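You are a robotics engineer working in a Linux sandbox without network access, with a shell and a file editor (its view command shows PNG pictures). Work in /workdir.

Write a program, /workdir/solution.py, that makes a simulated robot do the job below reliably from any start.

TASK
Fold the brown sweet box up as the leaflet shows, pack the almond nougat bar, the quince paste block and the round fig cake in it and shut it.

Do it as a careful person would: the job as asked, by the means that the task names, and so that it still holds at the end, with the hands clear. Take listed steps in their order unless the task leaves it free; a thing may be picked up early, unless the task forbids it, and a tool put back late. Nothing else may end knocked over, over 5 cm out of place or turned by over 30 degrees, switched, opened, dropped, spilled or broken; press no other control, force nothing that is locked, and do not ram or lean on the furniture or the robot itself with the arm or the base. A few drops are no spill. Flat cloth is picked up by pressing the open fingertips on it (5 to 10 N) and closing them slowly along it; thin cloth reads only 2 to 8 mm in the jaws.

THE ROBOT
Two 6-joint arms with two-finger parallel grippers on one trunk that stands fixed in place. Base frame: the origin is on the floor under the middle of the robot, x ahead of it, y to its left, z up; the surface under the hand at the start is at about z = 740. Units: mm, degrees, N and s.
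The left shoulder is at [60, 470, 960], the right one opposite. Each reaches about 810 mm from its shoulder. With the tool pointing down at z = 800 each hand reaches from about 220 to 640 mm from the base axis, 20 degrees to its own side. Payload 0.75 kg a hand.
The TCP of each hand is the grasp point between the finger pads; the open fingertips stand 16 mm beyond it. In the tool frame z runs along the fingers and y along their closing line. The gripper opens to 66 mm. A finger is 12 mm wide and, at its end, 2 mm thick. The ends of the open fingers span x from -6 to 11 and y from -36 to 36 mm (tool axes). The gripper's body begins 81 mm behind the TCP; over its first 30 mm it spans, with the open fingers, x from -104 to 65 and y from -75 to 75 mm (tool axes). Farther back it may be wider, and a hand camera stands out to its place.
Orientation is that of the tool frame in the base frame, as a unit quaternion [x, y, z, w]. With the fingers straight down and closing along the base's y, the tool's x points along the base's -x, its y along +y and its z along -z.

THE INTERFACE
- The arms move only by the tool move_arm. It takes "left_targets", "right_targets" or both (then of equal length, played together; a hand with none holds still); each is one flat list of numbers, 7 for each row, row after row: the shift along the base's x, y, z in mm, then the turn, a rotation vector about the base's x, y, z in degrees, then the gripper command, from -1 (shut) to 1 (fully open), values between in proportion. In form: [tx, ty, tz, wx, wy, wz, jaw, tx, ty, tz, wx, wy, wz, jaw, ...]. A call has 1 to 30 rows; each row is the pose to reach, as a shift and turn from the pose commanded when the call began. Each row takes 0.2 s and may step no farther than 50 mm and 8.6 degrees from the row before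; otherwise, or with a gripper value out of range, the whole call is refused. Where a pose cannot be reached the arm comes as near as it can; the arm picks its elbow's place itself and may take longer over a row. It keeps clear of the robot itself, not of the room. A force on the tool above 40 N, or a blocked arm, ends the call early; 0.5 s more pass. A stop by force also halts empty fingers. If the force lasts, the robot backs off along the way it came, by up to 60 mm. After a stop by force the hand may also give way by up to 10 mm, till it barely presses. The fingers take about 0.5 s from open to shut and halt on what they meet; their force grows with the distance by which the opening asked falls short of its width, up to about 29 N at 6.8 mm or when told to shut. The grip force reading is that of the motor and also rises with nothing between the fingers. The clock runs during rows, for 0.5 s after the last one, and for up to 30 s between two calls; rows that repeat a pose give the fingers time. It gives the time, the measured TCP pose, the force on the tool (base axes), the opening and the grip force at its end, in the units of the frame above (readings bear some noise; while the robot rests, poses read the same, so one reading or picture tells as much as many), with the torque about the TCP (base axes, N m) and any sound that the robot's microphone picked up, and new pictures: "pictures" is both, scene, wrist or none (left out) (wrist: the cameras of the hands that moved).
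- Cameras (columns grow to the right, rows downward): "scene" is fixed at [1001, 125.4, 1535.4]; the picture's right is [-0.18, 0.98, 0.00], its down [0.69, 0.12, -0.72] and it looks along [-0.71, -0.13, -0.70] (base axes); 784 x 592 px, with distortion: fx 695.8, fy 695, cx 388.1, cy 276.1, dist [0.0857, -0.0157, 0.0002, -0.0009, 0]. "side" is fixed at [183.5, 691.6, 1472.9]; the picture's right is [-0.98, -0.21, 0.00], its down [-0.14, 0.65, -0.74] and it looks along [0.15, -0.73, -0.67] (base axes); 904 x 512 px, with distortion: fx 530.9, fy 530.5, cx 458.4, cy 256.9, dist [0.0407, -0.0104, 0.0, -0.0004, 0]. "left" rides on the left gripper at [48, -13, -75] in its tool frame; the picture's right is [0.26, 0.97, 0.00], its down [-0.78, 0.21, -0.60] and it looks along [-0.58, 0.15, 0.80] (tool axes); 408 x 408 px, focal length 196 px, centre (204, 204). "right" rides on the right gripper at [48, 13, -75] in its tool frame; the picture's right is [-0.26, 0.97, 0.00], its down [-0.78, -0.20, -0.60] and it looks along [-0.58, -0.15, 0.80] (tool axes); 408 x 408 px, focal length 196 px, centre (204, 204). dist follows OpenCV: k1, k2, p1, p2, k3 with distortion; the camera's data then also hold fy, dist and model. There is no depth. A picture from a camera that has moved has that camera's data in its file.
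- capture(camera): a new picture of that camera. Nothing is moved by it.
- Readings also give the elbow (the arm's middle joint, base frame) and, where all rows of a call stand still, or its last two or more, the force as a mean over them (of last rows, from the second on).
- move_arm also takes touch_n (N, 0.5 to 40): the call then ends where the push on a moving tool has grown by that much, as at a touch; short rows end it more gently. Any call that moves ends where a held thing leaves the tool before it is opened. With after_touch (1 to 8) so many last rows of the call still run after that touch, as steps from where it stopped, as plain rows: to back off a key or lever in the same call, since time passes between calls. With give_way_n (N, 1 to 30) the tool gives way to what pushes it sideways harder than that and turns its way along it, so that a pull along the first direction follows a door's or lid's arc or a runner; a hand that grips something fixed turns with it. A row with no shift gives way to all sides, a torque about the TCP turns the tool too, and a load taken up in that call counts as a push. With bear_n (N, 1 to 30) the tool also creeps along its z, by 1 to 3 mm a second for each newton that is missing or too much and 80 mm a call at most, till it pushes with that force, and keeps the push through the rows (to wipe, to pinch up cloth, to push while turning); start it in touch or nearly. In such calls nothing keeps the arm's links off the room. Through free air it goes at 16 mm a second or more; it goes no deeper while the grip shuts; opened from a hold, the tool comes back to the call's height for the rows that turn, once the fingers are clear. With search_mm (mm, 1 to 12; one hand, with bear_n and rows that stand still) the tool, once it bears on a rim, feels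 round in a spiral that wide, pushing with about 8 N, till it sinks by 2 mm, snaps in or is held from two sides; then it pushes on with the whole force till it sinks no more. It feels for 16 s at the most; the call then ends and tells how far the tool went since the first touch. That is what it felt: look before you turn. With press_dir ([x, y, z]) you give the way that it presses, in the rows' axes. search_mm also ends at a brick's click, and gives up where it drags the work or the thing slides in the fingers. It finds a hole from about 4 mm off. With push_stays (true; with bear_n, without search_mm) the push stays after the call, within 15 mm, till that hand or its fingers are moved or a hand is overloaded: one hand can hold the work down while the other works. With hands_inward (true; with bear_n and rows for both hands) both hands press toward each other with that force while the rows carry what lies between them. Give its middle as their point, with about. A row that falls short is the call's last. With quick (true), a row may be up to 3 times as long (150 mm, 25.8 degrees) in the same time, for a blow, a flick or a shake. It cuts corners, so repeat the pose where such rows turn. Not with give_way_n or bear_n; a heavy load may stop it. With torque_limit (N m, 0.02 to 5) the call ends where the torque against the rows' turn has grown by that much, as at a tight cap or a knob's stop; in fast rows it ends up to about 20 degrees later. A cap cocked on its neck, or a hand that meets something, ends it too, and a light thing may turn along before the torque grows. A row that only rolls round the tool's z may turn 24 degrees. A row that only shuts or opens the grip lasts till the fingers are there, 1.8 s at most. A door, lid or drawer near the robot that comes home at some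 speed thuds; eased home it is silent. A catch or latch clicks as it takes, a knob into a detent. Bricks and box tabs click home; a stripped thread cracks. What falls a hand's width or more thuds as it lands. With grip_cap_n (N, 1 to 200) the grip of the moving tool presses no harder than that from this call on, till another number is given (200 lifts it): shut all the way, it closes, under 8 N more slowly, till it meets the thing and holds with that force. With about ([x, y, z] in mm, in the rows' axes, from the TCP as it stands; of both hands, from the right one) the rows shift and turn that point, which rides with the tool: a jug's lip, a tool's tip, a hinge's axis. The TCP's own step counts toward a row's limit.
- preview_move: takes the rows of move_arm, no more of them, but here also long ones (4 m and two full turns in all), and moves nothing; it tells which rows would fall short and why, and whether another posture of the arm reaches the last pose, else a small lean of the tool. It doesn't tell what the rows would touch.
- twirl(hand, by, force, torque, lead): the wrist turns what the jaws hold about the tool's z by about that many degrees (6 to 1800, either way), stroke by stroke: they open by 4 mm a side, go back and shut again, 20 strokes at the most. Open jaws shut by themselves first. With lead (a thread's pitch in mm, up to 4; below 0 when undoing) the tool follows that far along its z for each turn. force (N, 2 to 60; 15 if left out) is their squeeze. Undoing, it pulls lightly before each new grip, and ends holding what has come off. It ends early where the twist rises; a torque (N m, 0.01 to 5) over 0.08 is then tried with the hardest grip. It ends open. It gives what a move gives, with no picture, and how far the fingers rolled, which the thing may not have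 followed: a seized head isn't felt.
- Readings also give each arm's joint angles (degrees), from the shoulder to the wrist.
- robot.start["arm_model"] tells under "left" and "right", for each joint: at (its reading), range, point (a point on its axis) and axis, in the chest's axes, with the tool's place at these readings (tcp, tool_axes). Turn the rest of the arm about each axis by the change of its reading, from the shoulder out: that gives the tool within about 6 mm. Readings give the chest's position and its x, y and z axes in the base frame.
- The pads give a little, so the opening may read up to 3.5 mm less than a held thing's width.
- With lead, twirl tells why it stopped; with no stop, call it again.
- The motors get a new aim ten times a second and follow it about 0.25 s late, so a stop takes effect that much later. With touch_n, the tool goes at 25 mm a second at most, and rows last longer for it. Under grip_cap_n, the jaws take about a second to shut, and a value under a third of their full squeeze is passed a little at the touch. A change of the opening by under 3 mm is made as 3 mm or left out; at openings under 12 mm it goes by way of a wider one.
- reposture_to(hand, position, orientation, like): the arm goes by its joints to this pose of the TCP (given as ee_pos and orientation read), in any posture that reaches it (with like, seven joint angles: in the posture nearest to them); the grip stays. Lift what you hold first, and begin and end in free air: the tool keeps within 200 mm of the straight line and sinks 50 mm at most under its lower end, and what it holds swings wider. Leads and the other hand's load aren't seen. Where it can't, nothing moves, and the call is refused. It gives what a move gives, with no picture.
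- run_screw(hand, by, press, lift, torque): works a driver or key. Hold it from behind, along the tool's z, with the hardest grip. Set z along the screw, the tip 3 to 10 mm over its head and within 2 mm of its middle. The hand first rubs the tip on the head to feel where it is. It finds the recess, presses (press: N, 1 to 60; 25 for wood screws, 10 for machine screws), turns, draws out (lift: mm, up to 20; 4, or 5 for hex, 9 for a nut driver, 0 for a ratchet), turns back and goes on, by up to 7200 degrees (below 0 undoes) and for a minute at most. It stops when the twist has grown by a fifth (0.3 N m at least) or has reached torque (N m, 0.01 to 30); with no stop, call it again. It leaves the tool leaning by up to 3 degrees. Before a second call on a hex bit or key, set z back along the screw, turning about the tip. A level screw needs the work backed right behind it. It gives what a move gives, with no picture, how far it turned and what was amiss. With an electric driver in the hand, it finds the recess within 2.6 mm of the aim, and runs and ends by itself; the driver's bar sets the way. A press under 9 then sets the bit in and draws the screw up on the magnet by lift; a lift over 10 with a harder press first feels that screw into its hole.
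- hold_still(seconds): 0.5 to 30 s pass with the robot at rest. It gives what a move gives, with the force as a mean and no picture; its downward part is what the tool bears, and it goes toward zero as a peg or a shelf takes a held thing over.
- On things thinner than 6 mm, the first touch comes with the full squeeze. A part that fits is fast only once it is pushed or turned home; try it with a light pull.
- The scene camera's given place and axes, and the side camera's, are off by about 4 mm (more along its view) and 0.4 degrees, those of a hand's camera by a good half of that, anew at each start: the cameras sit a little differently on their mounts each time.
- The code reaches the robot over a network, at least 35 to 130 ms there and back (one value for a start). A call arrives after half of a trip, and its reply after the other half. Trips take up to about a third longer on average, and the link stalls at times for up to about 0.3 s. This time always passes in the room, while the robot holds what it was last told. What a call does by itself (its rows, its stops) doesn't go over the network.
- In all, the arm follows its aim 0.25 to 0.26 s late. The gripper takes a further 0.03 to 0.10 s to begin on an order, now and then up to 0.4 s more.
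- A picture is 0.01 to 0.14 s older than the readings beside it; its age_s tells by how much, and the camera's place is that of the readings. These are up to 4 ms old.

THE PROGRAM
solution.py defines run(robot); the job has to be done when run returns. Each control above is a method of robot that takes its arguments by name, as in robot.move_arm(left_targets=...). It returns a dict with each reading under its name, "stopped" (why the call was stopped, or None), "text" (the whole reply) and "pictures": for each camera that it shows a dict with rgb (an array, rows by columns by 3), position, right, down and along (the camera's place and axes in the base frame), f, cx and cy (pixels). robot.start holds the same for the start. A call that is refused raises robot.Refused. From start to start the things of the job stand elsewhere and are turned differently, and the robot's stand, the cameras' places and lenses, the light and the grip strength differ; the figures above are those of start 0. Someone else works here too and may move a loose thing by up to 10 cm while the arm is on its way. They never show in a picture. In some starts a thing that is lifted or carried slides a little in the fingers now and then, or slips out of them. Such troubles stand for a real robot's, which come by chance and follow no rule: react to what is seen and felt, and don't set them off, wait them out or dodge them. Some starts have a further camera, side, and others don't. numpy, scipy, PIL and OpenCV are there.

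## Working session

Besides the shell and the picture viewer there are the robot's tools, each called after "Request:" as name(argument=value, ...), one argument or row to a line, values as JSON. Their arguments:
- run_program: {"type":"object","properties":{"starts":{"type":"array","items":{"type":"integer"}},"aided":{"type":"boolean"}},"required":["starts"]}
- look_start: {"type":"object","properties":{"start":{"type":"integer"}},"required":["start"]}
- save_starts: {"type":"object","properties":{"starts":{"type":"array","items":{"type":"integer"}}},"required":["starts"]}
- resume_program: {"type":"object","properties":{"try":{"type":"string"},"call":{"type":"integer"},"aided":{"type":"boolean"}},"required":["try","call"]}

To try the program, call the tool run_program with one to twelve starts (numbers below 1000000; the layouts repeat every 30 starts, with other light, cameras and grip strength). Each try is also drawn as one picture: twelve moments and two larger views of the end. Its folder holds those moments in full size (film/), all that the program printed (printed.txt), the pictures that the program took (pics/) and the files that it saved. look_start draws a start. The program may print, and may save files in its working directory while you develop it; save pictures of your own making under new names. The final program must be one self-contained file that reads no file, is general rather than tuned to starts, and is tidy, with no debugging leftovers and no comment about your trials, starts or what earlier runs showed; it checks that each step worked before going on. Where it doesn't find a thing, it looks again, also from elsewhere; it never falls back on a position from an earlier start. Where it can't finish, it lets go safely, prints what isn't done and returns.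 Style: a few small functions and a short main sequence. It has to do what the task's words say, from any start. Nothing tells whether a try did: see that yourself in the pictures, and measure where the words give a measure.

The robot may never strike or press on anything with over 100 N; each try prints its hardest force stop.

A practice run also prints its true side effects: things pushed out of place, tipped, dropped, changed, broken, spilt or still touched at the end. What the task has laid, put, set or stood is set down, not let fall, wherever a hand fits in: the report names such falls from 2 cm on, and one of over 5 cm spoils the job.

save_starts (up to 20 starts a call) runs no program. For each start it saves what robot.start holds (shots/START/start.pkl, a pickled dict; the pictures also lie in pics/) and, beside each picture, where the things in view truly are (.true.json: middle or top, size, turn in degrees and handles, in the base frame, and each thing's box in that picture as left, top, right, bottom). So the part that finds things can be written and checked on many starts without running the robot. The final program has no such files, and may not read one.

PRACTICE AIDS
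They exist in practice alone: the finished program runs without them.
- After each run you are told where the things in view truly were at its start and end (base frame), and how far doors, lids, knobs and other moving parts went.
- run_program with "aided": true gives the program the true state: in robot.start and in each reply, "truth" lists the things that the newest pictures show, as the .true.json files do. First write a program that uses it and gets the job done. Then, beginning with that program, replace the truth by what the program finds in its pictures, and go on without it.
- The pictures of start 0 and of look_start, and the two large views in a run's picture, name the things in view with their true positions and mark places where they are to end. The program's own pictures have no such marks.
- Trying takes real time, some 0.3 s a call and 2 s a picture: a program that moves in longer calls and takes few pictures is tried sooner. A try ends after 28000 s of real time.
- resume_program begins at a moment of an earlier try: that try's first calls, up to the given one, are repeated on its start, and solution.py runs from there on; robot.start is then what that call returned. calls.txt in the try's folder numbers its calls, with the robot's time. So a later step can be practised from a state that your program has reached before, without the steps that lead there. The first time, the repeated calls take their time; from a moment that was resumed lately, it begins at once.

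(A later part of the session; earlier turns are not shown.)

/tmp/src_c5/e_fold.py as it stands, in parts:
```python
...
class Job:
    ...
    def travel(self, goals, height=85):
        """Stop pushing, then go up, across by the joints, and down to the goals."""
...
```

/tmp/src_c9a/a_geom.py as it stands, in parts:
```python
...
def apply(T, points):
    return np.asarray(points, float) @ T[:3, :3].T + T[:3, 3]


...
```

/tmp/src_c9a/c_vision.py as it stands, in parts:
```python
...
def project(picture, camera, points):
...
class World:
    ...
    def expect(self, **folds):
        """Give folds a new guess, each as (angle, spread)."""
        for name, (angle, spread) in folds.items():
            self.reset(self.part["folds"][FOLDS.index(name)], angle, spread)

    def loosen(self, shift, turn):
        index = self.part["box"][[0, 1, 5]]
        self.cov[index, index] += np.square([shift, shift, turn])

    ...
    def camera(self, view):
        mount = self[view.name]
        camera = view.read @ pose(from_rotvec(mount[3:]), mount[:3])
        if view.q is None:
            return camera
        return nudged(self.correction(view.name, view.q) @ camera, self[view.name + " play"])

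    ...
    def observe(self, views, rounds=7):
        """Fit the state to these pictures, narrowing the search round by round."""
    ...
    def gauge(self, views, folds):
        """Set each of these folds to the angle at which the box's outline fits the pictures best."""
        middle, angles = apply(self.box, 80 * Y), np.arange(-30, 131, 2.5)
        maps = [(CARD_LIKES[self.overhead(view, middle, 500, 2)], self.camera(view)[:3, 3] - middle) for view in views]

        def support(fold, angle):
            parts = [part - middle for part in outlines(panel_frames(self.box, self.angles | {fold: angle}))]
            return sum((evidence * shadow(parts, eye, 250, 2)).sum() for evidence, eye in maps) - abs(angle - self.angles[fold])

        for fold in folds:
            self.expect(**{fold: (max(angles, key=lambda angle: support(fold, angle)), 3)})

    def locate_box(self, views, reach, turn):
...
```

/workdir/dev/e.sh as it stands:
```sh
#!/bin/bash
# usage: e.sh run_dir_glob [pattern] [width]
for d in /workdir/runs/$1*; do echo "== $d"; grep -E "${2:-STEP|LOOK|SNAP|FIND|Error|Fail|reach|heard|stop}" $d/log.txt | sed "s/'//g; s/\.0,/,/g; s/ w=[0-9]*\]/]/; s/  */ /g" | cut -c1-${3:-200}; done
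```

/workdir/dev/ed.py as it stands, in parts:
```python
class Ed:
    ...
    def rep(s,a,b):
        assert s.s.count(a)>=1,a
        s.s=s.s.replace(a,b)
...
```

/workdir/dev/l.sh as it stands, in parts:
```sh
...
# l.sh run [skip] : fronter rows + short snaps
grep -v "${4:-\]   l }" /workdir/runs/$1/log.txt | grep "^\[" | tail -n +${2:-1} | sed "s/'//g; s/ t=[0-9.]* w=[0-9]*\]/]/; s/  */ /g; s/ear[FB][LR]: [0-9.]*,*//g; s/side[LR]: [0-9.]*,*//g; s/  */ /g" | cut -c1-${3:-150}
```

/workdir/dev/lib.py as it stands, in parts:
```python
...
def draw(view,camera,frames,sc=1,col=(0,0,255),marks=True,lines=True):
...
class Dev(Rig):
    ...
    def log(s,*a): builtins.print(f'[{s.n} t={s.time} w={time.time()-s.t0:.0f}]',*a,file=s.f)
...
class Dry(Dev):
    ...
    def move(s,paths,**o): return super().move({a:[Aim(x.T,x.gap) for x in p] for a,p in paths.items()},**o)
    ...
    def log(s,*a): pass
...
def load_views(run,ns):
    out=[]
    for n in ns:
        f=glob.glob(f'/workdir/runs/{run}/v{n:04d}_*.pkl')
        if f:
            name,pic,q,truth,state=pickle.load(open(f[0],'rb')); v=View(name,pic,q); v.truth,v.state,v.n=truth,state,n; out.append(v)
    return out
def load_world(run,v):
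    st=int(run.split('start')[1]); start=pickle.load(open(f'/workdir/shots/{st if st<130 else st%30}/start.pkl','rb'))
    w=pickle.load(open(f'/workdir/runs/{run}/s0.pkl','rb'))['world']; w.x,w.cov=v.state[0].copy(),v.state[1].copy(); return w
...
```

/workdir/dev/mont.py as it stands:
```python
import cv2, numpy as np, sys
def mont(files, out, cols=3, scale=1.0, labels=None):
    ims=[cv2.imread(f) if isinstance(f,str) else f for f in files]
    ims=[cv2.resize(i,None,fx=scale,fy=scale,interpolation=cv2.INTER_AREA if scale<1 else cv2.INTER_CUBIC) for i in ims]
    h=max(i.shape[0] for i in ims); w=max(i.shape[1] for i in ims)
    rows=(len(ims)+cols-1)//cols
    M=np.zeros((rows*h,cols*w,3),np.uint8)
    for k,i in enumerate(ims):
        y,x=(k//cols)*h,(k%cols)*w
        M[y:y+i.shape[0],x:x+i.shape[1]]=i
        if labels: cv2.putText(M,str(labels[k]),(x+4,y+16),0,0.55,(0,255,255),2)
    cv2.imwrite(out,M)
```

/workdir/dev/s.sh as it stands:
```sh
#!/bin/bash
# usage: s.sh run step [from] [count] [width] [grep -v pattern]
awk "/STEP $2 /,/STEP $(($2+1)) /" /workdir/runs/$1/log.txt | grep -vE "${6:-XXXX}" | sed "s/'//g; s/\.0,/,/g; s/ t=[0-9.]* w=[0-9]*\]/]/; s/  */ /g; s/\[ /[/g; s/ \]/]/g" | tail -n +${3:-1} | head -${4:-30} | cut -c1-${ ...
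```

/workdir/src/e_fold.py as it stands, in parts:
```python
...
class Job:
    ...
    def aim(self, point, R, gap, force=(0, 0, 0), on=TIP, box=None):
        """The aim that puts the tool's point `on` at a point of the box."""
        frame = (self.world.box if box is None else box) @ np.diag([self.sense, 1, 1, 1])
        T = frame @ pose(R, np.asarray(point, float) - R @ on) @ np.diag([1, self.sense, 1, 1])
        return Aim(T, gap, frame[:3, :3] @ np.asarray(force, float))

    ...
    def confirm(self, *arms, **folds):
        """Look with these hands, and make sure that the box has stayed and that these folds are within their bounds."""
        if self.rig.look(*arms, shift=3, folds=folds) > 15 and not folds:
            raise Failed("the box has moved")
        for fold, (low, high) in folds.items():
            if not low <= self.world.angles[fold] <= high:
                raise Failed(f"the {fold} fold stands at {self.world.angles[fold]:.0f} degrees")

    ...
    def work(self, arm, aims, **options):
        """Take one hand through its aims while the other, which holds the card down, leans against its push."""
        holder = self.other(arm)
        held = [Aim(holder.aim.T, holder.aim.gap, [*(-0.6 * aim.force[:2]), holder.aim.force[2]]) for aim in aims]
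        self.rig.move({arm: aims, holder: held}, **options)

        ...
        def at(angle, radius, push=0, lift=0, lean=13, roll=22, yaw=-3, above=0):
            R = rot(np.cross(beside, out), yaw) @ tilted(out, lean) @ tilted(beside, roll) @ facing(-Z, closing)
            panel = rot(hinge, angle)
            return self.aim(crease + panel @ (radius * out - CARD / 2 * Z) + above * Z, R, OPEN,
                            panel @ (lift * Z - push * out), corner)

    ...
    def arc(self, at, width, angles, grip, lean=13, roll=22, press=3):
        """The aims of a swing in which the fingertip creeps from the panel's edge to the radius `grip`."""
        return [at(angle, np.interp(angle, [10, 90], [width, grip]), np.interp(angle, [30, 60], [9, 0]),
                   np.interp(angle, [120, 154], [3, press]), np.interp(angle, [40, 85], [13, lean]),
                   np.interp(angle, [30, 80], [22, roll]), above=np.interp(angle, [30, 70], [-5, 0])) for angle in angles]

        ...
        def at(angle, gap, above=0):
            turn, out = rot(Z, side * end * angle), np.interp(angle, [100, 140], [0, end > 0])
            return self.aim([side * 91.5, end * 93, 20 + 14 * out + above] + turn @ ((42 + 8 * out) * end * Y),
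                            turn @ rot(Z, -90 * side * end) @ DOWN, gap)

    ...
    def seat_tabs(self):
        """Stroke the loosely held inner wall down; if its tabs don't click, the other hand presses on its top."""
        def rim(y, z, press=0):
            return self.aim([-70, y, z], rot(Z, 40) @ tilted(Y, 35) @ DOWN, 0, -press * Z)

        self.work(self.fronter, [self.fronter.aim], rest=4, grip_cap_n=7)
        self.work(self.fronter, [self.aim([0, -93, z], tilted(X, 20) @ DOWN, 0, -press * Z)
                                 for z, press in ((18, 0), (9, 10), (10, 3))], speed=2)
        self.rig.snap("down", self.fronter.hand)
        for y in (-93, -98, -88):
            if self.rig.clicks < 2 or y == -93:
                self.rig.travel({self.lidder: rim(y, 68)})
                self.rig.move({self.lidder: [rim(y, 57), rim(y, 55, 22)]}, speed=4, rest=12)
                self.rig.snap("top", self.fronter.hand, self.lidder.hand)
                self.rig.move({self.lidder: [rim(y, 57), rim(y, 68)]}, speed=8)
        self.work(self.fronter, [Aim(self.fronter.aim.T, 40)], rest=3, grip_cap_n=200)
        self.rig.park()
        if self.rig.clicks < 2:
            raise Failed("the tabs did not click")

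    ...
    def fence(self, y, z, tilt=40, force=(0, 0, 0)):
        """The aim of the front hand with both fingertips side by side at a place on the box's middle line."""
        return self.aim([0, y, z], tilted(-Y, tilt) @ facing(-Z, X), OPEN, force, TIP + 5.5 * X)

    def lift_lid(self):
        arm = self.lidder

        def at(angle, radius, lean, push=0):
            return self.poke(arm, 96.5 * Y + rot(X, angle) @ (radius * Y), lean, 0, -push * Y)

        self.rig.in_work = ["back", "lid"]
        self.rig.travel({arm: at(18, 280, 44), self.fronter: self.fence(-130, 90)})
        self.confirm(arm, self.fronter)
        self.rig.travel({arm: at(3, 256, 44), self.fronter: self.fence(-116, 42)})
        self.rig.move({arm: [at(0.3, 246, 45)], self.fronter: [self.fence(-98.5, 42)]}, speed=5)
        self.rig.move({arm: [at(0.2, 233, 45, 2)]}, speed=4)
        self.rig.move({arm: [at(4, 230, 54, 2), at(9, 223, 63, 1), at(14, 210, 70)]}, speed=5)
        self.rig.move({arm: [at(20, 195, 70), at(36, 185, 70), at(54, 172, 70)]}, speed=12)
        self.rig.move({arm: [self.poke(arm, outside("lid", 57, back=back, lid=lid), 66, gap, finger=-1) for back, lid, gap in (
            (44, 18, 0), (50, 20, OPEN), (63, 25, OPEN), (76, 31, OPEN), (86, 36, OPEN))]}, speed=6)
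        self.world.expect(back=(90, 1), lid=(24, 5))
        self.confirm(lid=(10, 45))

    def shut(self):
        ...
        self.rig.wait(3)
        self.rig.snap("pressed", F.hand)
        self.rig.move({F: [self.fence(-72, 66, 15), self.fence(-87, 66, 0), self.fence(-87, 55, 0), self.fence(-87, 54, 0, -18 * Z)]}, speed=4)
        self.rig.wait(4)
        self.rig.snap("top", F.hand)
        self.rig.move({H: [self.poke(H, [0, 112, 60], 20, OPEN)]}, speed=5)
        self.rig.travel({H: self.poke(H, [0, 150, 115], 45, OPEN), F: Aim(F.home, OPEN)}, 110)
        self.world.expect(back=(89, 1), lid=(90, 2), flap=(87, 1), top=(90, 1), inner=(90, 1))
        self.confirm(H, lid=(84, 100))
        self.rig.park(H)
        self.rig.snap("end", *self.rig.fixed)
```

```bash
cd /workdir; bash dev/e.sh 056_ "Failed|Error|Refused" 150; bash dev/s.sh 056_start23 19 1 22 230
```

```text
== /workdir/runs/056_start14
== /workdir/runs/056_start15
== /workdir/runs/056_start23
[443 t=806.7] Failed While shutting the lid: the lid fold stands at 88 degrees.
[466 t=842.6] Failed While shutting the lid: the lid fold stands at 85 degrees.
[489 t=878.7] Failed While shutting the lid: the lid fold stands at 88 degrees.
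[512 t=915.0] Failed While shutting the lid: the lid fold stands at 88 degrees.
== /workdir/runs/056_start25
[249 t=472.7] Failed While rolling in the inner wall: the tabs did not click.
== /workdir/runs/056_start5
== /workdir/runs/056_start50
[129 t=187.0] Failed While raising the far side wall: the sideR fold stands at 22 degrees.
== /workdir/runs/056_start54
== /workdir/runs/056_start81
[129 t=201.0] Failed While raising the far side wall: the sideR fold stands at 30 degrees.
[429] STEP 19 shutting the lid
[430] l 30 tip [-8.2 361.8 92.8] miss [-8.2 -1. 6.3] w 6.8 0.1 F [0.2 0.1 1.4] q5 58 
[430] r 30 tip [0.4 -105.6 88.4] miss [0.4 28.6 1.9] w 65.9 0.2 F [2.7 2.1 -2.2] q5 41
[431] l 5 tip [-0.1 362.9 86.5] miss [-0.1 0.1 -0.1] w 0.0 16.8 F [0.4 0. 0.7] q5 58 
[431] r 5 tip [0.3 -134.8 86.7] miss [0.3 -0.6 0.3] w 65.9 0.1 F [3. 0.9 -2.5] q5 36
[435] LOOK box [363.6 0.2 -1.2] err [0.2 -2.7 -0.3] 
[436] l 8 tip [2.5 356.2 12.8] miss [2.5 4. -0.6] w 0.0 17.1 F [-2. 6.4 4.8] q5 51 
[436] r 8 tip [0.5 -123.3 32.9] miss [0.5 -3.1 -5.6] w 65.9 0.2 F [-1.2 -5.2 1.3] q5 32
[437] l 4 tip [5.8 357.4 2.2] miss [5.8 14.9 0.9] w 0.0 17.5 F [-5.8 14.4 9.6] q5 51 
[437] r 4 tip [9.6 -121.8 29.1] miss [9.6 -19.1 -9.3] w 65.9 0.0 F [-3.6 -17.8 2.] q5 31
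[438] l 4 tip [7.6 357.1 2.] miss [7.6 27.6 1.2] w 0.0 17.4 F [-4.7 24.3 11.5] q5 50 
[439] l 14 tip [0.1 300.3 49.9] miss [0.1 0.1 -0.9] w 0.0 17.6 F [-1.6 -0.6 1.8] q5 52 
[440] l 13 tip [-1.9 197.3 140.3] miss [-1.9 -0.3 1.1] w 0.0 17.7 F [-0.6 0.9 -2.8] q5 68 
[441] l 30 tip [-0. 85.5 71.6] miss [-0. 0.8 -0.3] w 65.9 0.1 F [-2.9 2.4 1.5] q5 56 
[443] LOOK box [363.6 0.2 -1.2] err [-2.2 -1.6 -0.2] back=90/0.1 lid=88/0.0
[443] Failed While shutting the lid: the lid fold stands at 88 degrees.
[445] SNAP failed [366, 2, 741.0] -1.0 0 {top: 85.5, front: 89.5, inner: 93.7, earBR: 84.6, earBL: 84.2, sideR: 90.6, sideL: 90.3, wingR: 93.9, wingL: 92.8}
[446] l 3 tip [-0.5 85.8 70.6] miss [-0.5 0.3 -1.] w 65.9 0.0 F [1.2 -1.4 -2.3] q5 56 
[447] l 6 tip [-0.4 87.2 148.4] miss [-0.4 1.8 -0.1] w 65.9 0.2 F [-0.1 -0.3 -2.9] q5 53 
[448] r 3 tip [0.5 -104.1 34.4] miss [0.2 0.1 0.1] w 65.9 0.1 F [-1.3 -1.7 0.3] q5 32 
[449] r 7 tip [-0. -103.7 150.1] miss [-0.3 0.5 1.7] w 65.9 0.1 F [-0.7 0.2 -3.2] q5 32 
[453] LOOK box [363.5 0.5 -1.2] err [-2.4 -1.4 -0.2] back=20/0.1 lid=-25/0.0 flap=68/41.2
```

```bash
cd /workdir && bash dev/s.sh 056_start23 14 1 30 200 "\]   [lr] "; for d in runs/056_*; do echo $d $(awk '/STEP 14 /,/STEP 15 /' $d/log.txt | grep -o "flap=[0-9/.?]*" | tail -1) $(awk '/STEP 19 /,0' $d/log.txt | grep -o "lid=[0-9/.?]*") $(awk '/STEP 19 /,0' $d/log.txt | grep -o "err \[[^]]*\]" | head -1); done
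```

```text
[345] STEP 14 folding the flap
[351] SNAP bent [393, -229, 742.0] -13.0 0 {flap: 117.8, wingR: 93.9, earBR: 84.9, wingL: 92.9, earBL: 84.4, sideR: 90.6, sideL: 90.3, inner: 93.6}
[356] LOOK box [392.3 -230.5 -12.8] err [-0.7 -1.3 0.1] flap=68/67.8
[356] MARK s14 call 356
[356] STEP 15 bringing the box between the hands
runs/056_start14 flap=65/67.8 lid=22/22.1 lid=90/93.5 err [2.8 2.9 0.1]
runs/056_start15 flap=65/67.4 lid=22/22.6 lid=92/92.5 err [-3.3 5. 0.3]
runs/056_start23 flap=68/67.8 lid=88/0.0 lid= lid= lid=85/ lid= lid= lid=88/ lid= lid= lid=88/ err [ 0.2 -2.7 -0.3]
runs/056_start25 flap=65/67.2 lid=22/24.2 lid=90/93.8 err [ 1.2 -3.2 -0.2]
runs/056_start5 flap=65/67.9 lid=22/22.5 lid=90/93.2 err [-4.3 -1. -0.1]
runs/056_start50 flap=65/66.5 lid=25/21.4 lid=90/93.7 err [1. 0.6 0.1]
runs/056_start54 flap=68/69.2 lid=20/22.0 lid=90/91.7 err [-1.1 -0.5 -0.1]
runs/056_start81 flap=65/66.2 lid=22/23.8 lid=90/94.3 err [0.5 4. 0.4]
```

```bash
cd /workdir && bash dev/s.sh 056_start23 19 23 18 200; bash dev/s.sh 056_start5 19 1 14 200; cat > /tmp/v.py <<'E'
import sys; sys.path.insert(0,'/workdir/dev')
from lib import *
run=sys.argv[1]; ims=[];lab=[]
for v in load_views(run,[int(a) for a in sys.argv[2:]]):
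    w=load_world(run,v); im=draw(v,w.camera(v),w.frames,sc=1,marks=False)
    if v.q is None:
        c=project(v.picture,v.read,apply(w.box,[0,80,20])); d=np.linalg.norm(v.read[:3,3]-w.box[:3,3]); k=560/(760*v.picture['f']/d)
        im=cv2.warpAffine(im,np.array([[k,0,280-k*c[0]],[0,k,280-k*c[1]]]),(560,560),flags=cv2.INTER_CUBIC)
    else: im=cv2.resize(im,(560,560),interpolation=cv2.INTER_CUBIC)
    ims.append(im); lab.append(f'{v.n} {v.name}')
mont(ims,'/workdir/m1.png',min(len(ims),3) if len(ims)!=4 else 2,1,lab)
E
cp /tmp/v.py dev/v.py; python dev/v.py 056_start23 432 433 434 435 442 443
```

```text
[454] l 21 tip [0.6 363.7 85.9] miss [0.6 0.9 -0.7] w 0.0 17.7 F [0. -0.2 0.1] q5 58 
[454] r 21 tip [-0.8 -134. 85.7] miss [-0.8 0.2 -0.8] w 65.9 0.0 F [-2. -2. 0.1] q5 35
[458] LOOK box [365.1 -1.2 -0.8] err [-0.9 -3.2 0.4] lid=-24/0.0 flap=68/41.2
[459] l 8 tip [-0.8 350.9 13.6] miss [-0.8 -1.2 0.2] w 0.0 17.0 F [-1.2 0.7 1.6] q5 51 
[459] r 8 tip [-2.7 -120.8 36.4] miss [-2.7 -0.6 -2.] w 65.9 0.0 F [-2.5 -1.9 1.9] q5 33
[460] l 4 tip [1.2 341.4 4.3] miss [1.2 -1.1 3.] w 0.0 17.2 F [-1.9 0.7 6.7] q5 50 
[460] r 4 tip [0.5 -103.5 38.1] miss [0.5 -0.8 -0.3] w 65.9 0.0 F [-2.9 -1.4 0.6] q5 32
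[461] l 4 tip [2.6 332. 3.1] miss [2.6 2.5 2.3] w 0.0 17.7 F [-0.9 5.8 8.4] q5 50 
[462] l 14 tip [-0.8 300.5 50.4] miss [-0.8 0.2 -0.4] w 0.0 17.8 F [-2.3 -0.2 2.3] q5 52 
[463] l 13 tip [-0.9 198.4 140.4] miss [-0.9 0.8 1.2] w 0.0 17.6 F [-0.2 0.3 -2.2] q5 67 
[464] l 30 tip [-0.6 84.8 71.5] miss [-0.6 0.2 -0.4] w 65.9 0.0 F [-2.3 1.4 1.7] q5 55 
[466] LOOK box [365.1 -1.2 -0.8] err [-0.8 -2.3 0.4] back=90/0.1 lid=85/-0.1
[466] Failed While shutting the lid: the lid fold stands at 85 degrees.
[468] SNAP failed [366, 1, 741.0] -1.0 0 {top: 85.5, front: 89.5, inner: 93.7, earBR: 84.6, earBL: 84.2, sideR: 90.6, sideL: 90.3, wingR: 93.9, wingL: 92.8}
[469] l 3 tip [-0.5 84.8 71.5] miss [0.1 -0. 0.] w 65.9 0.1 F [-0.8 1. -0.8] q5 55 
[470] l 6 tip [-2.6 85.4 148.5] miss [-1.9 0.6 -0.1] w 65.9 0.0 F [-0.5 -0.9 -2.3] q5 53 
[471] r 3 tip [1. -104. 37.1] miss [-0.2 -0.3 -0.3] w 65.9 0.0 F [-1.1 -0.3 0.4] q5 32 
[472] r 7 tip [0.9 -104.9 150.5] miss [-0.2 -1.2 2.1] w 65.9 0.0 F [-0.9 0.9 -3.5] q5 33 
[465] STEP 19 shutting the lid
[466] l 30 tip [-7.2 361.2 91.1] miss [-7.2 -1.6 4.5] w 5.8 0.1 F [0.7 0.5 1.1] q5 56 
[466] r 30 tip [-0.2 -113.4 87.2] miss [-0.2 20.8 0.7] w 65.9 0.1 F [3. 1.8 -2.1] q5 39
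[467] l 4 tip [1.1 362.3 86.1] miss [1.1 -0.5 -0.4] w 0.0 17.5 F [-0.2 0.1 1.3] q5 56 
[467] r 4 tip [0.4 -135. 85.4] miss [0.4 -0.7 -1.1] w 65.9 0.1 F [3.4 1.2 -1.7] q5 35
[471] LOOK box [365.5 -1.3 0.] err [-4.3 -1. -0.1] earBR=78/84.9
[472] l 8 tip [-0.4 352.4 11.8] miss [-0.4 0.3 -1.6] w 0.0 16.9 F [-1.8 0.2 1.1] q5 49 
[472] r 8 tip [-0.7 -121.3 36.7] miss [-0.7 -1.1 -1.8] w 65.9 0.0 F [-0.4 -0.6 1.] q5 31
[473] l 4 tip [0.2 343.4 -0.4] miss [0.2 0.9 -1.7] w 0.0 17.1 F [-2.3 1. 2.4] q5 49 
[473] r 4 tip [-1.1 -103.1 37.4] miss [-1.1 -0.4 -1.1] w 65.9 0.1 F [-2.3 -2.8 1.3] q5 31
[474] l 4 tip [2.4 332.9 -0.7] miss [2.4 3.4 -1.6] w 0.0 16.8 F [0.7 6.2 3.5] q5 48 
[475] l 14 tip [0.2 300.5 50.5] miss [0.2 0.2 -0.3] w 0.0 17.6 F [-2.2 0.5 2.7] q5 50 
[476] l 13 tip [-1.3 198.7 138.1] miss [-1.3 1.1 -1.] w 0.0 17.6 F [0.1 1.9 -3.1] q5 66 
[477] l 30 tip [3.7 88.5 71.2] miss [3.7 3.8 -0.7] w 65.9 0.1 F [-3.1 4.2 3.3] q5 54 
```

View /workdir/m1.png

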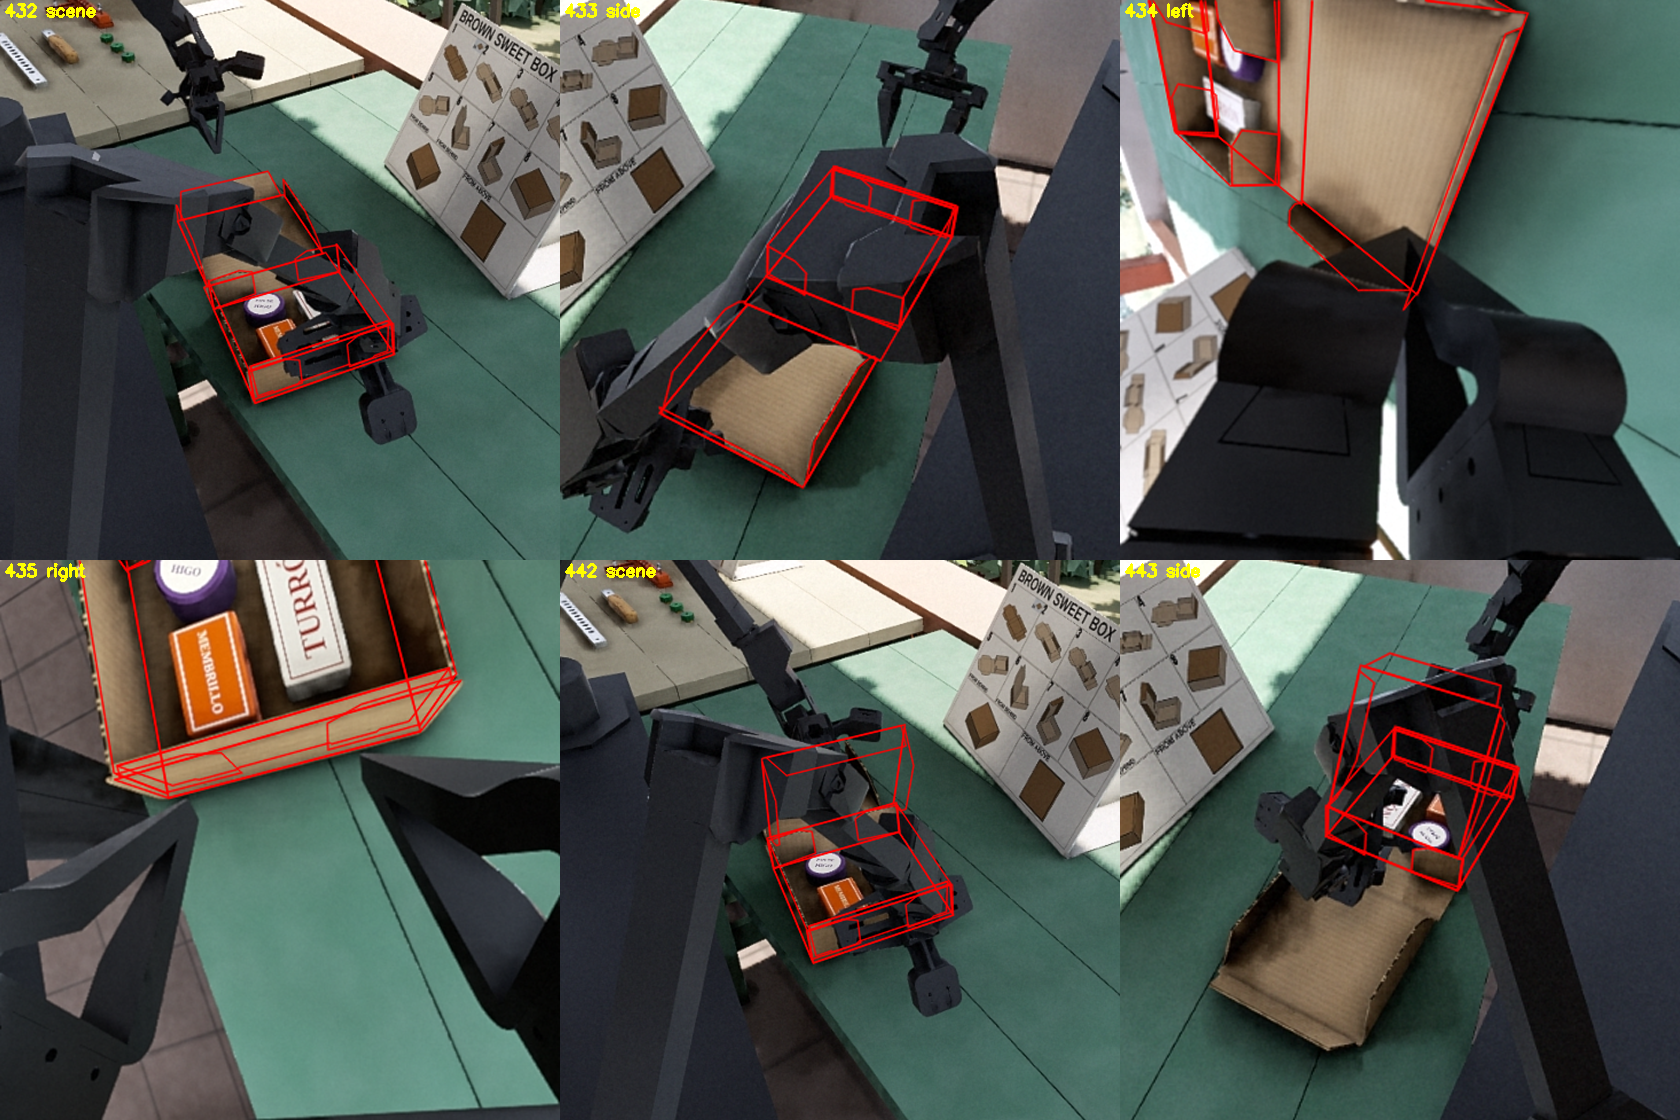

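```bash
cd /workdir && for r in 056_start50 056_start81 051_start22 056_start5; do echo == $r; awk "/STEP 5 /,/STEP 6 /" runs/$r/log.txt | grep -B9 -m1 "SNAP bent" | grep -v "\]   l " | sed "s/'//g; s/\.0,/,/g; s/ t=[0-9.]* w=[0-9]*\]/]/; s/  */ /g" | cut -c1-170;  awk "/STEP 5 /,/SNAP bent/" runs/$r/log.txt | grep LOOK | tail -1 | cut -c1-100; done; bash dev/s.sh 056_start25 10 1 60 215 "XXX" | grep -A22 -m1 "SNAP pinch" | sed "s/ear[FB][LR]: [0-9.]*,*//g; s/side[LR]: [0-9.]*,*//g; s/  */ /g"
```

```text
== 056_start50
[117] LOOK box [ 362.8 -114.3 1.8] err [ 1.7 1.8 -0. ] 
[118] r 30 tip [ 88. -69.2 84.4] miss [-32.2 -13.3 70.2] w 62.9 0.2 F [-5.1 -3.5 1.2] q5 30 
[119] r 11 tip [119.7 -55.5 13. ] miss [-0.5 0.4 -1.2] w 66.0 0.1 F [ 0.1 -0.5 1. ] q5 73 
[120] r 19 tip [109.5 -48.5 7.8] miss [-3.2 -2. -0.9] w 66.0 0.5 F [13.3 2.2 1.9] q5 56 
[121] r 15 tip [ 84.4 -43.9 49.7] miss [-1.1 3.8 0.5] w 66.0 0.1 F [ 3.7 2.6 -1.5] q5 58 
[122] r 16 tip [ -2.7 -51.1 14.7] miss [-23.1 -3.3 -16. ] w 66.0 0.0 F [ 0.3 -0.6 1.1] q5 49 
[124] SNAP bent [357, -119, 741.0] -1.0 0 {sideR: 17.8}
[117 t=154.6 w=176] LOOK box [ 362.8 -114.3    1.8] err [ 1.7  1.8 -0. ] 
== 056_start81
[117] LOOK box [ 361.5 -112.8 -0.6] err [2.5 4.2 0.2] 
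[118] r 30 tip [ 91.2 -70.2 83.2] miss [-28.9 -14.2 69. ] w 63.0 0.1 F [-4.6 -1.5 0.7] q5 33 
[119] r 10 tip [120.2 -56.2 14.7] miss [ 0. -0.2 0.5] w 66.0 0.0 F [0.9 0.4 1.6] q5 74 
[120] r 19 tip [110.6 -49.4 9.3] miss [-2.1 -3. 0.7] w 66.0 0.1 F [11.3 0.8 3.8] q5 56 
[121] r 15 tip [ 89.6 -54.6 46.7] miss [ 4.2 -6.9 -2.5] w 66.0 0.0 F [ 6.7 0.4 -5.4] q5 58 
[122] r 16 tip [ -2.3 -52.9 14.2] miss [-22.7 -5.1 -16.5] w 66.0 0.0 F [0.2 0.4 1.6] q5 50 
[124] SNAP bent [354, -119, 741.0] -3.0 0 {sideR: 19.9}
[117 t=168.2 w=193] LOOK box [ 361.5 -112.8   -0.6] err [2.5 4.2 0.2] 
== 051_start22
[106] LOOK box [ 367.5 -115.4 1.9] err [-0.5 1.7 0. ] 
[107] r 30 tip [ 88.5 -69. 83.5] miss [-31.7 -13. 69.3] w 62.0 0.0 F [-4.4 -2.1 1.1] q5 30 
[108] r 10 tip [121.1 -56.8 13.9] miss [ 0.9 -0.8 -0.3] w 65.1 0.2 F [0.9 1. 1.5] q5 74 
[109] r 19 tip [109. -50. 6.6] miss [-3.7 -3.5 -2.1] w 65.9 2.6 F [13.1 0.5 2.4] q5 57 
[110] r 15 tip [ 85. -47.2 50.4] miss [-0.5 0.6 1.2] w 65.1 0.0 F [ 5.1 2. -1.4] q5 59 
[111] r 16 tip [ -2.9 -51.1 13.8] miss [-23.3 -3.3 -16.8] w 65.1 0.1 F [-0.1 0.8 1.4] q5 50 
[113] SNAP bent [364, -119, 741.0] 0.0 0 {sideR: 19.9}
[106 t=132.4 w=168] LOOK box [ 367.5 -115.4    1.9] err [-0.5  1.7  0. ] 
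== 056_start5
[132] LOOK box [ 363.2 -115.9 3.7] err [-3.9 0.4 -0.1] 
[133] r 30 tip [ 82.3 -69.3 84.4] miss [-37.9 -13.3 70.2] w 60.1 0.1 F [-5.1 -3.4 0.3] q5 28 
[134] r 12 tip [120.7 -55.9 13.6] miss [ 0.5 0. -0.6] w 65.9 0.0 F [0.5 0.3 1.1] q5 72 
[135] r 19 tip [110. -48.7 9.3] miss [-2.7 -2.3 0.6] w 65.9 0.2 F [15.2 1.9 2.4] q5 57 
[136] r 15 tip [ 88.6 -53.8 46.7] miss [ 3.1 -6. -2.5] w 65.9 0.1 F [ 7.8 1.2 -5.1] q5 59 
[137] r 16 tip [ 20.4 -49.9 34.1] miss [ 0. -2.1 3.4] w 65.9 0.0 F [ 6. -2.1 20.3] q5 50 
[139] SNAP bent [363, -119, 741.0] 2.0 0 {sideR: 159.2, earFR: -72.6, earBR: -72.6}
[132 t=185.7 w=209] LOOK box [ 363.2 -115.9    3.7] err [-3.9  0.4 -0.1] 
[229] SNAP pinch [397, 5, 741.0] 3.0 0 {inner: 114.5, top: 65.3, front: 90.2, }
[230] r 5 tip [1.5 -94.2 24.] miss [1.5 -1.2 7.] w 8.3 20.7 F [-0.5 0. 5.6] q5 59 
[230] l 5 tip [6.2 137.1 4.7] miss [1.2 2.1 1.2] w 49.0 0.0 F [0.3 3.2 25.8] q5 32
[231] r 13 tip [-0.2 -94.3 22.3] miss [-0.2 -1.3 12.3] w 8.4 21.2 F [-10.2 -8.8 9.7] q5 65 
[231] l 13 tip [6.3 137.2 4.6] miss [1.3 2.2 1.1] w 49.0 0.1 F [-1. 2.8 27.4] q5 32
[232] SNAP down [397, 5, 741.0] 3.0 0 {inner: 110, front: 90.4, top: 70.1, }
[233] l 22 tip [-71.1 -91.2 66.2] miss [-1.1 1.8 -1.8] w 0.0 13.9 F [0.1 1.7 1.6] q5 30 
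[234] l 20 tip [-69.7 -91.6 58.3] miss [0.3 1.4 3.3] w 0.0 13.2 F [-0.4 2.6 23.5] q5 29 
[236] SNAP top [400, 8, 742.0] 3.0 0 {inner: 106.3, front: 89.8, top: 73.9, back: -0.7}
[237] l 6 tip [-71.1 -94.4 67.3] miss [-1.1 -1.4 -0.7] w 0.0 14.1 F [-0.9 0.5 -1.4] q5 29 
[238] l 6 tip [-70.1 -98.4 68.7] miss [-0.1 -0.4 0.7] w 0.0 14.3 F [0.5 -2.4 1.5] q5 30 
[239] l 20 tip [-71.5 -99.1 54.9] miss [-1.5 -1.1 -0.1] w 0.0 13.4 F [2.1 -2.8 19.9] q5 30 
[241] SNAP top [400, 8, 742.0] 3.0 0 {inner: 106.4, front: 90.2, top: 73.8, }
[242] l 6 tip [-71.2 -98.5 67.2] miss [-1.2 -0.5 -0.8] w 0.0 13.5 F [-0.6 0.9 -2.4] q5 30 
[243] l 6 tip [-68.8 -88.4 66.5] miss [1.2 -0.4 -1.5] w 0.0 13.5 F [0.2 -0.1 0.7] q5 29 
[244] l 20 tip [-68.4 -88.4 57.9] miss [1.6 -0.4 2.9] w 0.0 13.5 F [-0.4 -1.2 22.7] q5 28 
[246] SNAP top [400, 8, 742.0] 3.0 0 {inner: 101.7, front: 89.9, top: 78.6, }
[247] l 6 tip [-68.8 -88.7 66.7] miss [1.2 -0.7 -1.3] w 0.0 13.7 F [-1.2 0.4 -2.4] q5 28 
[248] r 4 tip [5.9 -90. 23.9] miss [5.9 3. 13.9] w 39.5 0.0 F [-4.6 -5. 0.9] q5 84 
[248] l 4 tip [-68.9 -88.6 66.7] miss [1.1 -0.6 -1.3] w 0.0 13.3 F [0.2 -0.3 -1.5] q5 29
[249] l 27 tip [-41. 379.6 173.2] miss [0.5 -0.1 0.8] w 65.7 0.1 F [3. -1.4 0.3] q5 29 
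[249] r 27 tip [-79. -378.3 171.9] miss [0.2 0.9 -0.7] w 64.5 0.1 F [3. 0.6 -0.1] q5 63
[249] Failed While rolling in the inner wall: the tabs did not click.
```

```bash
cd /workdir && cat dev/t_in.py; python dev/t_in.py '056_*' | cut -c1-250; for r in 056_start5 056_start54; do bash dev/s.sh $r 10 1 80 215 "XXX" | grep -B2 -A10 -m1 "SNAP pinch" | sed "s/ear[FB][LR]: [0-9.]*,*//g; s/side[LR]: [0-9.]*,*//g; s/  */ /g" | grep -v "tip \[[0-9.]* 13"; done
```

```text
import sys,re,glob,ast
for d in sorted(glob.glob('/workdir/runs/'+sys.argv[1])):
    L=open(d+'/log.txt').read().split('\n'); on=False; out=[]
    for i,l in enumerate(L):
        if 'STEP 10' in l: on=True
        if 'STEP 11' in l: on=False
        if on and ('SNAP down' in l or 'SNAP top' in l):
            D=ast.literal_eval(l[l.index('{'):]); out.append(l.split()[4][0]+':'+'/'.join(f"{D.get(k,-1):.0f}" for k in('front','top','inner'))+(' s'+'/'.join(f"{D.get(k,-1):.1f}" for k in('sideL','sideR')) if 'down' in l else ''))
            if len([o for o in out if o!='CLICK'])==1:
                W=[x for x in L[i-10:i] if 'tip' in x][::2]
                first=' '.join(re.sub(r' +',' ',re.search(r'miss \[(.*?)\]',x)[1]).strip().replace(' ',',')+' |' for x in W)
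                e=[x for x in L[:i] if 'LOOK' in x][-1]; e=re.search(r'err (\[.*?\])',e); e=e and e[1]
        if on and 'heard' in l: out.append('CLICK')
    if out: print(d[-11:],' '.join(out[:7]),'  ',first,e)
056_start14 CLICK d:90/80/100 s89.9/91.3 t:90/82/98    -0.4,2.4,-1.9 | -0.3,2.3,-2. | -0.5,2.5,-1.9 | -0.5,2.5,-1.9 | -0.4,2.6,-1.9 | [ 1.9  3.3 -0.1]
056_start15 CLICK d:90/81/100 s89.9/91.3 t:90/84/96    -1.2,2.,-3.5 | -1.2,2.2,-3.6 | -1.2,2.4,-3.6 | -1.2,2.4,-3.6 | -1.2,2.4,-3.6 | [-4.2  5.9  0.2]
056_start23 CLICK d:90/80/100 s91.4/91.4 t:90/86/94    -1.7,2.5,0.3 | -1.7,2.3,0.3 | -1.7,2.4,0.3 | -1.7,2.5,0.3 | -1.7,2.4,0.2 | [-1.9 -1.2 -0.2]
056_start25 d:90/70/110 s89.9/91.3 t:90/74/106 t:90/74/106 t:90/79/102 d:90/74/106 s91.1/91.4 t:90/79/102 t:90/79/101    1.1,2.,1.2 | 1.,1.9,1.3 | 1.2,2.1,1.2 | 1.2,2.1,1.2 | 1.3,2.2,1.1 | [ 0.7 -2.3 -0.1]
/056_start5 CLICK d:90/80/100 s89.9/91.3 t:90/85/96    -1.1,2.,-1.4 | -1.2,2.1,-1.4 | -1.1,2.2,-1.3 | -1.1,2.2,-1.3 | -1.1,2.2,-1.3 | [-4.1  0.4 -0. ]
056_start50 d:90/80/100 s89.9/91.4 CLICK t:90/85/95    -1.9,0.9,-1. | -1.9,0.8,-1.1 | -1.7,1.2,-1. | -1.7,1.2,-1. | -1.7,1.2,-1. | [ 0.   1.1 -0.1]
056_start54 CLICK d:90/80/100 s90.0/91.4 t:90/85/96    0.1,1.5,-1.1 | 0.1,1.4,-1. | 0.2,1.6,-1.2 | 0.2,1.6,-1.2 | 0.2,1.6,-1.2 | [-1.5  1.2  0.1]
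056_start81 CLICK d:90/81/100 s90.0/91.4 t:90/85/96    -1.,1.5,-1.3 | -1.,1.6,-1.5 | -1.,1.7,-1.3 | -1.,1.7,-1.3 | -1.1,1.6,-1.3 | [1.5 4.5 0.2]
[270] r 18 tip [0.5 -93.6 21.3] miss [0.5 -0.6 4.3] w 8.3 20.3 F [0.9 1.3 2.9] q5 58 
[271] SNAP pinch [405, 5, 741.0] 4.0 0 {inner: 110, front: 90, top: 70.1, }
[272] r 5 tip [0.6 -93.6 20.9] miss [0.6 -0.6 3.9] w 9.0 7.2 F [1. 0.4 3.] q5 58 
[273] r 13 tip [1.4 -93.4 9.7] miss [1.4 -0.4 -0.3] w 9.0 5.5 F [0.6 2.2 -1.5] q5 65 [heard: click, click]
[274] SNAP down [405, 5, 742.0] 4.0 0 {front: 89.7, inner: 100.1, top: 80.3, }
[275] l 22 tip [-72.7 -94.3 67.5] miss [-2.7 -1.3 -0.5] w 0.0 6.1 F [-0.7 -1.3 0.8] q5 28 
[276] l 20 tip [-73.1 -93. 54.6] miss [-3.1 -0. -0.4] w 0.0 5.3 F [0.6 -2.4 21.7] q5 27 
[278] SNAP top [406, 6, 742.0] 4.0 0 {front: 90.3, inner: 95.5, top: 84.9, }
[279] l 6 tip [-72.9 -95.2 67.4] miss [-2.9 -2.2 -0.6] w 0.0 5.1 F [0.2 0.5 -2.2] q5 27 
[280] r 4 tip [3.3 -92.5 13.4] miss [3.3 0.5 3.4] w 40.0 0.0 F [4. 3.5 -2.3] q5 85 
[233] r 18 tip [0.6 -94.6 23.] miss [0.6 -1.6 6.] w 8.4 20.5 F [0.5 1.3 4.] q5 58 
[234] SNAP pinch [402, 4, 741.0] 4.0 0 {inner: 111, top: 69, front: 90, }
[235] r 5 tip [0.5 -94.4 22.8] miss [0.5 -1.4 5.8] w 8.8 9.1 F [0.8 1.3 3.9] q5 58 
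[236] r 13 tip [1.6 -95. 13.2] miss [1.6 -2. 3.2] w 9.0 7.1 F [-2.8 -2.8 -0.2] q5 65 [heard: click, click]
[237] SNAP down [402, 4, 742.0] 4.0 0 {front: 89.7, inner: 100.3, top: 80.1, }
[238] l 22 tip [-72.4 -92.7 66.6] miss [-2.4 0.3 -1.4] w 0.0 14.4 F [-0.4 0.2 1.6] q5 29 
[239] l 20 tip [-72.1 -92.5 54.2] miss [-2.1 0.5 -0.8] w 0.0 13.6 F [1.8 -1.9 21.4] q5 28 
[241] SNAP top [403, 4, 742.0] 4.0 0 {front: 89.8, inner: 95.7, top: 84.8, }
[242] l 6 tip [-71.5 -94.2 68.] miss [-1.5 -1.2 0.] w 0.0 14.3 F [-0.7 -0.9 -2.] q5 28 
[243] r 4 tip [3.1 -92.6 16.2] miss [3.1 0.4 6.2] w 40.0 0.0 F [-0.7 -1. -1.5] q5 85 
```

```bash
cd /workdir && bash dev/s.sh 056_start25 10 60 100 170 "XXX" | grep -B1 -A19 -m1 "SNAP pinch" | sed "s/ear[FB][LR]: [0-9.]*,*//g; s/side[LR]: [0-9.]*,*//g; s/  */ /g" | grep -v "tip \[[0-9.]* 13"; echo; for d in runs/047_* runs/051_* runs/056_*; do echo -n "$(basename $d): "; awk "/STEP 10 /,/STEP 11 /" $d/log.txt | grep -B2 "SNAP down" | grep -oE " w [0-9]\.[0-9] [0-9.]+" | tr '\n' ';'; echo -n " | back: "; awk "/STEP 11 /,/STEP 12 /" $d/log.txt | grep -B2 "SNAP back" | grep -oE " w [0-9]\.[0-9] [0-9.]+" | tr '\n' ';'; echo; done; grep -n "^230\|^231\|^ *230\|^ *231" runs/056_start25/calls.txt | cut -c1-300
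```

```text
[279] SNAP pinch [399, 6, 744.0] 3.0 1 {front: 89.9, inner: 106.9, top: 73.3, back: 1.4, }
[280] r 5 tip [4.4 -94.3 16.3] miss [4.4 -1.3 -0.7] w 8.5 22.1 F [5.4 4.9 -4.4] q5 59 
[281] r 13 tip [2. -95.2 11.7] miss [2. -2.2 1.7] w 8.4 21.2 F [-1. -1.7 3.2] q5 66 
[282] SNAP down [399, 6, 741.0] 3.0 0 {front: 89.8, inner: 106.1, top: 74.1, }
[283] l 22 tip [-72.4 -94.6 67.6] miss [-2.4 -1.6 -0.4] w 0.0 10.5 F [1.7 -1. 0.9] q5 30 
[284] l 20 tip [-72.6 -94.5 57.9] miss [-2.6 -1.5 2.9] w 0.0 10.7 F [0.7 -0.2 23.5] q5 29 
[286] SNAP top [399, 7, 742.0] 3.0 0 {front: 89.9, inner: 101.6, top: 78.7, }
[287] l 6 tip [-72.9 -95. 67.3] miss [-2.9 -2. -0.7] w 0.0 10.8 F [-0.6 0.6 -2.7] q5 29 
[288] l 6 tip [-71.1 -97.9 67.4] miss [-1.1 0.1 -0.6] w 0.0 10.8 F [-0.2 0.9 2.1] q5 30 
[289] l 20 tip [-70.6 -98.1 57.1] miss [-0.6 -0.1 2.1] w 0.0 10.3 F [1.2 -2.9 23.7] q5 29 
[291] SNAP top [399, 7, 742.0] 3.0 0 {front: 89.7, inner: 101, top: 79.3, }
[292] l 6 tip [-71.3 -99.5 68.6] miss [-1.3 -1.5 0.6] w 0.0 10.1 F [0.6 -0.8 -2.6] q5 29 
[293] l 6 tip [-68.5 -88.4 69.1] miss [1.5 -0.4 1.1] w 0.0 10.2 F [0. -1.2 1.6] q5 29 
[294] l 20 tip [-67.7 -87.2 57.8] miss [2.3 0.8 2.8] w 0.0 10.9 F [1.1 -2.5 23.7] q5 28 [heard: click, click]
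[296] SNAP top [399, 7, 742.0] 3.0 0 {front: 89.7, inner: 100.3, top: 80.2, }
[297] l 6 tip [-68. -87.4 68.3] miss [2. 0.6 0.3] w 0.0 10.6 F [-0.3 0.8 -2.3] q5 28 
[298] r 4 tip [3.6 -92.1 12.6] miss [3.6 0.9 2.6] w 40.5 0.0 F [4.7 4.1 -2.6] q5 85 
[298] l 4 tip [-68. -87.3 68.2] miss [2. 0.7 0.2] w 0.0 10.6 F [-0.9 -0.5 -2.5] q5 29

047_start1:  w 9.2 6.4; | back:  w 2.9 11.0;
047_start10:  w 9.2 6.7; | back:  w 3.0 11.9;
047_start11:  w 9.2 6.5; | back:  w 3.0 11.8;
047_start12:  w 9.3 6.4; | back:  w 3.1 11.4;
047_start13:  w 8.9 8.8; | back:  w 3.0 12.4;
047_start14:  | back: 
047_start19:  w 8.7 7.5; w 0.0 25.6; | back: 
047_start25:  w 9.2 6.8; | back:  w 3.1 10.8;
047_start5:  w 9.0 7.5; w 9.0 7.8; w 9.0 7.7; w 9.0 7.3; | back: 
047_start6:  w 9.4 6.4; | back:  w 2.9 11.8;
047_start7:  w 9.0 7.9; | back:  w 2.8 11.5;
047_start8:  w 9.4 6.4; | back:  w 2.8 11.9;
051_start15:  w 8.9 7.0; | back: 
051_start16:  w 9.2 7.2; | back:  w 3.0 11.5;
051_start18:  w 8.5 23.5; | back:  w 3.0 11.5;
051_start19:  w 9.1 5.7; | back:  w 3.0 11.6;
051_start20:  w 9.0 7.3; | back:  w 3.1 11.8;
051_start21:  w 9.1 7.0; | back:  w 3.1 12.0;
051_start22:  w 9.0 7.9; | back:  w 3.1 10.7;
051_start23:  w 8.6 7.4; | back: 
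051_start24:  w 9.0 7.1; | back:  w 3.0 11.4;
051_start26:  w 9.0 8.0; | back:  w 3.0 11.0;
051_start27:  w 8.8 7.7; | back:  w 3.2 11.2;
051_start28:  w 9.2 6.1; | back:  w 2.8 11.1;
056_start14:  w 8.9 7.5; | back:  w 2.9 11.7;
056_start15:  w 9.2 4.4; | back:  w 3.0 13.0;
056_start23:  w 9.0 5.7; | back:  w 2.9 11.3;
056_start25:  w 8.4 21.2; w 8.4 21.2; | back:  w 2.9 11.2;
056_start5:  w 9.0 5.5; | back:  w 2.9 12.3;
056_start50:  w 9.0 5.9; | back:  w 3.1 11.5;
056_start54:  w 9.0 7.1; | back:  w 2.8 12.3;
056_start81:  w 9.0 5.3; | back:  w 3.0 11.0;
230:230 433.6 s move_arm
231:231 436.8 s move_arm
```

```bash
cd /workdir && cat > /tmp/ed2.py <<'E'
import sys; sys.path.insert(0,'/workdir/dev')
from ed import Ed
with Ed('src/e_fold.py') as e:
    e.rep("np.interp(angle, [30, 60], [9, 0])","np.interp(angle, [30, 60, 100], [9, 5, 0])")
    e.rep('''        self.work(self.fronter, [self.fronter.aim], rest=4, grip_cap_n=7)
''','''        self.work(self.fronter, [Aim(self.fronter.aim.T, 13)], rest=2)
        self.work(self.fronter, [self.fronter.aim.shut()], rest=5, grip_cap_n=7)
''')
    e.rep("(-93, -98, -88):\n            if self.rig.clicks < 2 or y == -93:","(-92, -88, -97, -90):\n            if self.rig.clicks < 2:")
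    e.rep("self.rig.travel({arm: at(3, 256, 44), self.fronter: self.fence(-116, 42)})\n        self.rig.move({arm: [at(0.3, 246, 45)], self.fronter: [self.fence(-98.5, 42)]}, speed=5)",
          "self.rig.travel({arm: at(3, 280, 44), self.fronter: self.fence(-120, 42)})\n        self.rig.move({arm: [at(1.5, 256, 44), at(0.3, 246, 45)], self.fronter: [self.fence(-108, 42), self.fence(-98.5, 42)]}, speed=5)")
    e.rep('''        self.confirm(lid=(10, 45))
''','''        self.confirm(back=(65, 130))
        self.world.expect(back=(90, 1))
''')
    e.rep("self.confirm(H, lid=(84, 100))","self.confirm(H, lid=(84, 100), flap=(55, 130))")
with Ed('src/c_vision.py') as e:
    e.rep("middle, angles = apply(self.box, 80 * Y), np.arange(-30, 131, 2.5)","middle = apply(self.box, 80 * Y)")
    e.rep('''        for fold in folds:
            self.expect(''','''        for fold in folds:
            angles = np.arange(-30 if fold.startswith("ear") else 0, 131, 2.5)
            self.expect(''')
E
python /tmp/ed2.py; cat > dev/t_back.py <<'E'
import sys; sys.path.insert(0,'/workdir/dev')
from lib import *
import re
for d in sorted(glob.glob('/workdir/runs/'+sys.argv[1])):
    run=d.split('/')[-1]; L=open(d+'/log.txt').read(); 
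    if 'STEP 19' not in L: continue
    out=[]
    for m in list(re.finditer(r'\[(\d+) [^\n]*LOOK[^\n]*lid=(\d+)/([-\d.]+)',L[L.index('STEP 19'):]))[:2]:
        n=int(m[1]); fin=float(m[3])>80; V=load_views(run,range(n-2,n+1))
        for sub in (V,[v for v in V if v.name!='side']):
            w=load_world(run,V[0]); w.loosen(3,1); w.observe(sub); f=['lid','flap'] if fin else ['back']; w.gauge(sub,f); out.append('/'.join(f'{w.angles[k]:.0f}' for k in f))
        out.append(f'(true lid {m[3]})')
    print(run,*out)
E
python dev/t_back.py '056_*'; python dev/t_back.py '051_*' | cut -c1-40 | tr '\n' ';'; python dev/t_back.py '047_*' | cut -c1-20 | tr '\n' ';'
```

```text
056_start14 90 90 (true lid 22.1) 90/65 90/65 (true lid 93.5)
056_start15 90 90 (true lid 22.6) 92/88 92/88 (true lid 92.5)
056_start23 0 130 (true lid 0.0) 0 120 (true lid -0.1)
056_start25 90 90 (true lid 24.2) 90/88 90/88 (true lid 93.8)
056_start5 90 90 (true lid 22.5) 90/88 90/88 (true lid 93.2)
056_start50 90 90 (true lid 21.4) 90/88 90/30 (true lid 93.7)
056_start54 90 90 (true lid 22.0) 90/88 90/88 (true lid 91.7)
056_start81 90 92 (true lid 23.8) 90/88 90/88 (true lid 94.3)
051_start16 90 90 (true lid 24.5) 90/88 ;051_start18 90 90 (true lid 21.9) 90/88 ;051_start19 90 90 (true lid 21.9) 92/88 ;051_start20 90 90 (true lid 24.1) 82/72 ;051_start21 90 90 (true lid 23.3) 80/80 ;051_start22 90 90 (true lid 22.9) 88/88 ;051_start24 90 90 (true lid 23.0) 90/88 ;051_start26 90 90 (true lid 23.8) 90/88 ;051_start27 90 90 (true lid 22.2) 90/88 ;051_start28 90 90 (true lid 24.6) 90/88 ;047_start1 90 90 (tr;047_start10 90 90 (t;047_start11 90 90 (t;047_start12 90 90 (t;047_start13 90 92 (t;047_start25 90 90 (t;047_start6 90 90 (tr;047_start7 90 90 (tr;047_start8 88 90 (tr;
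```

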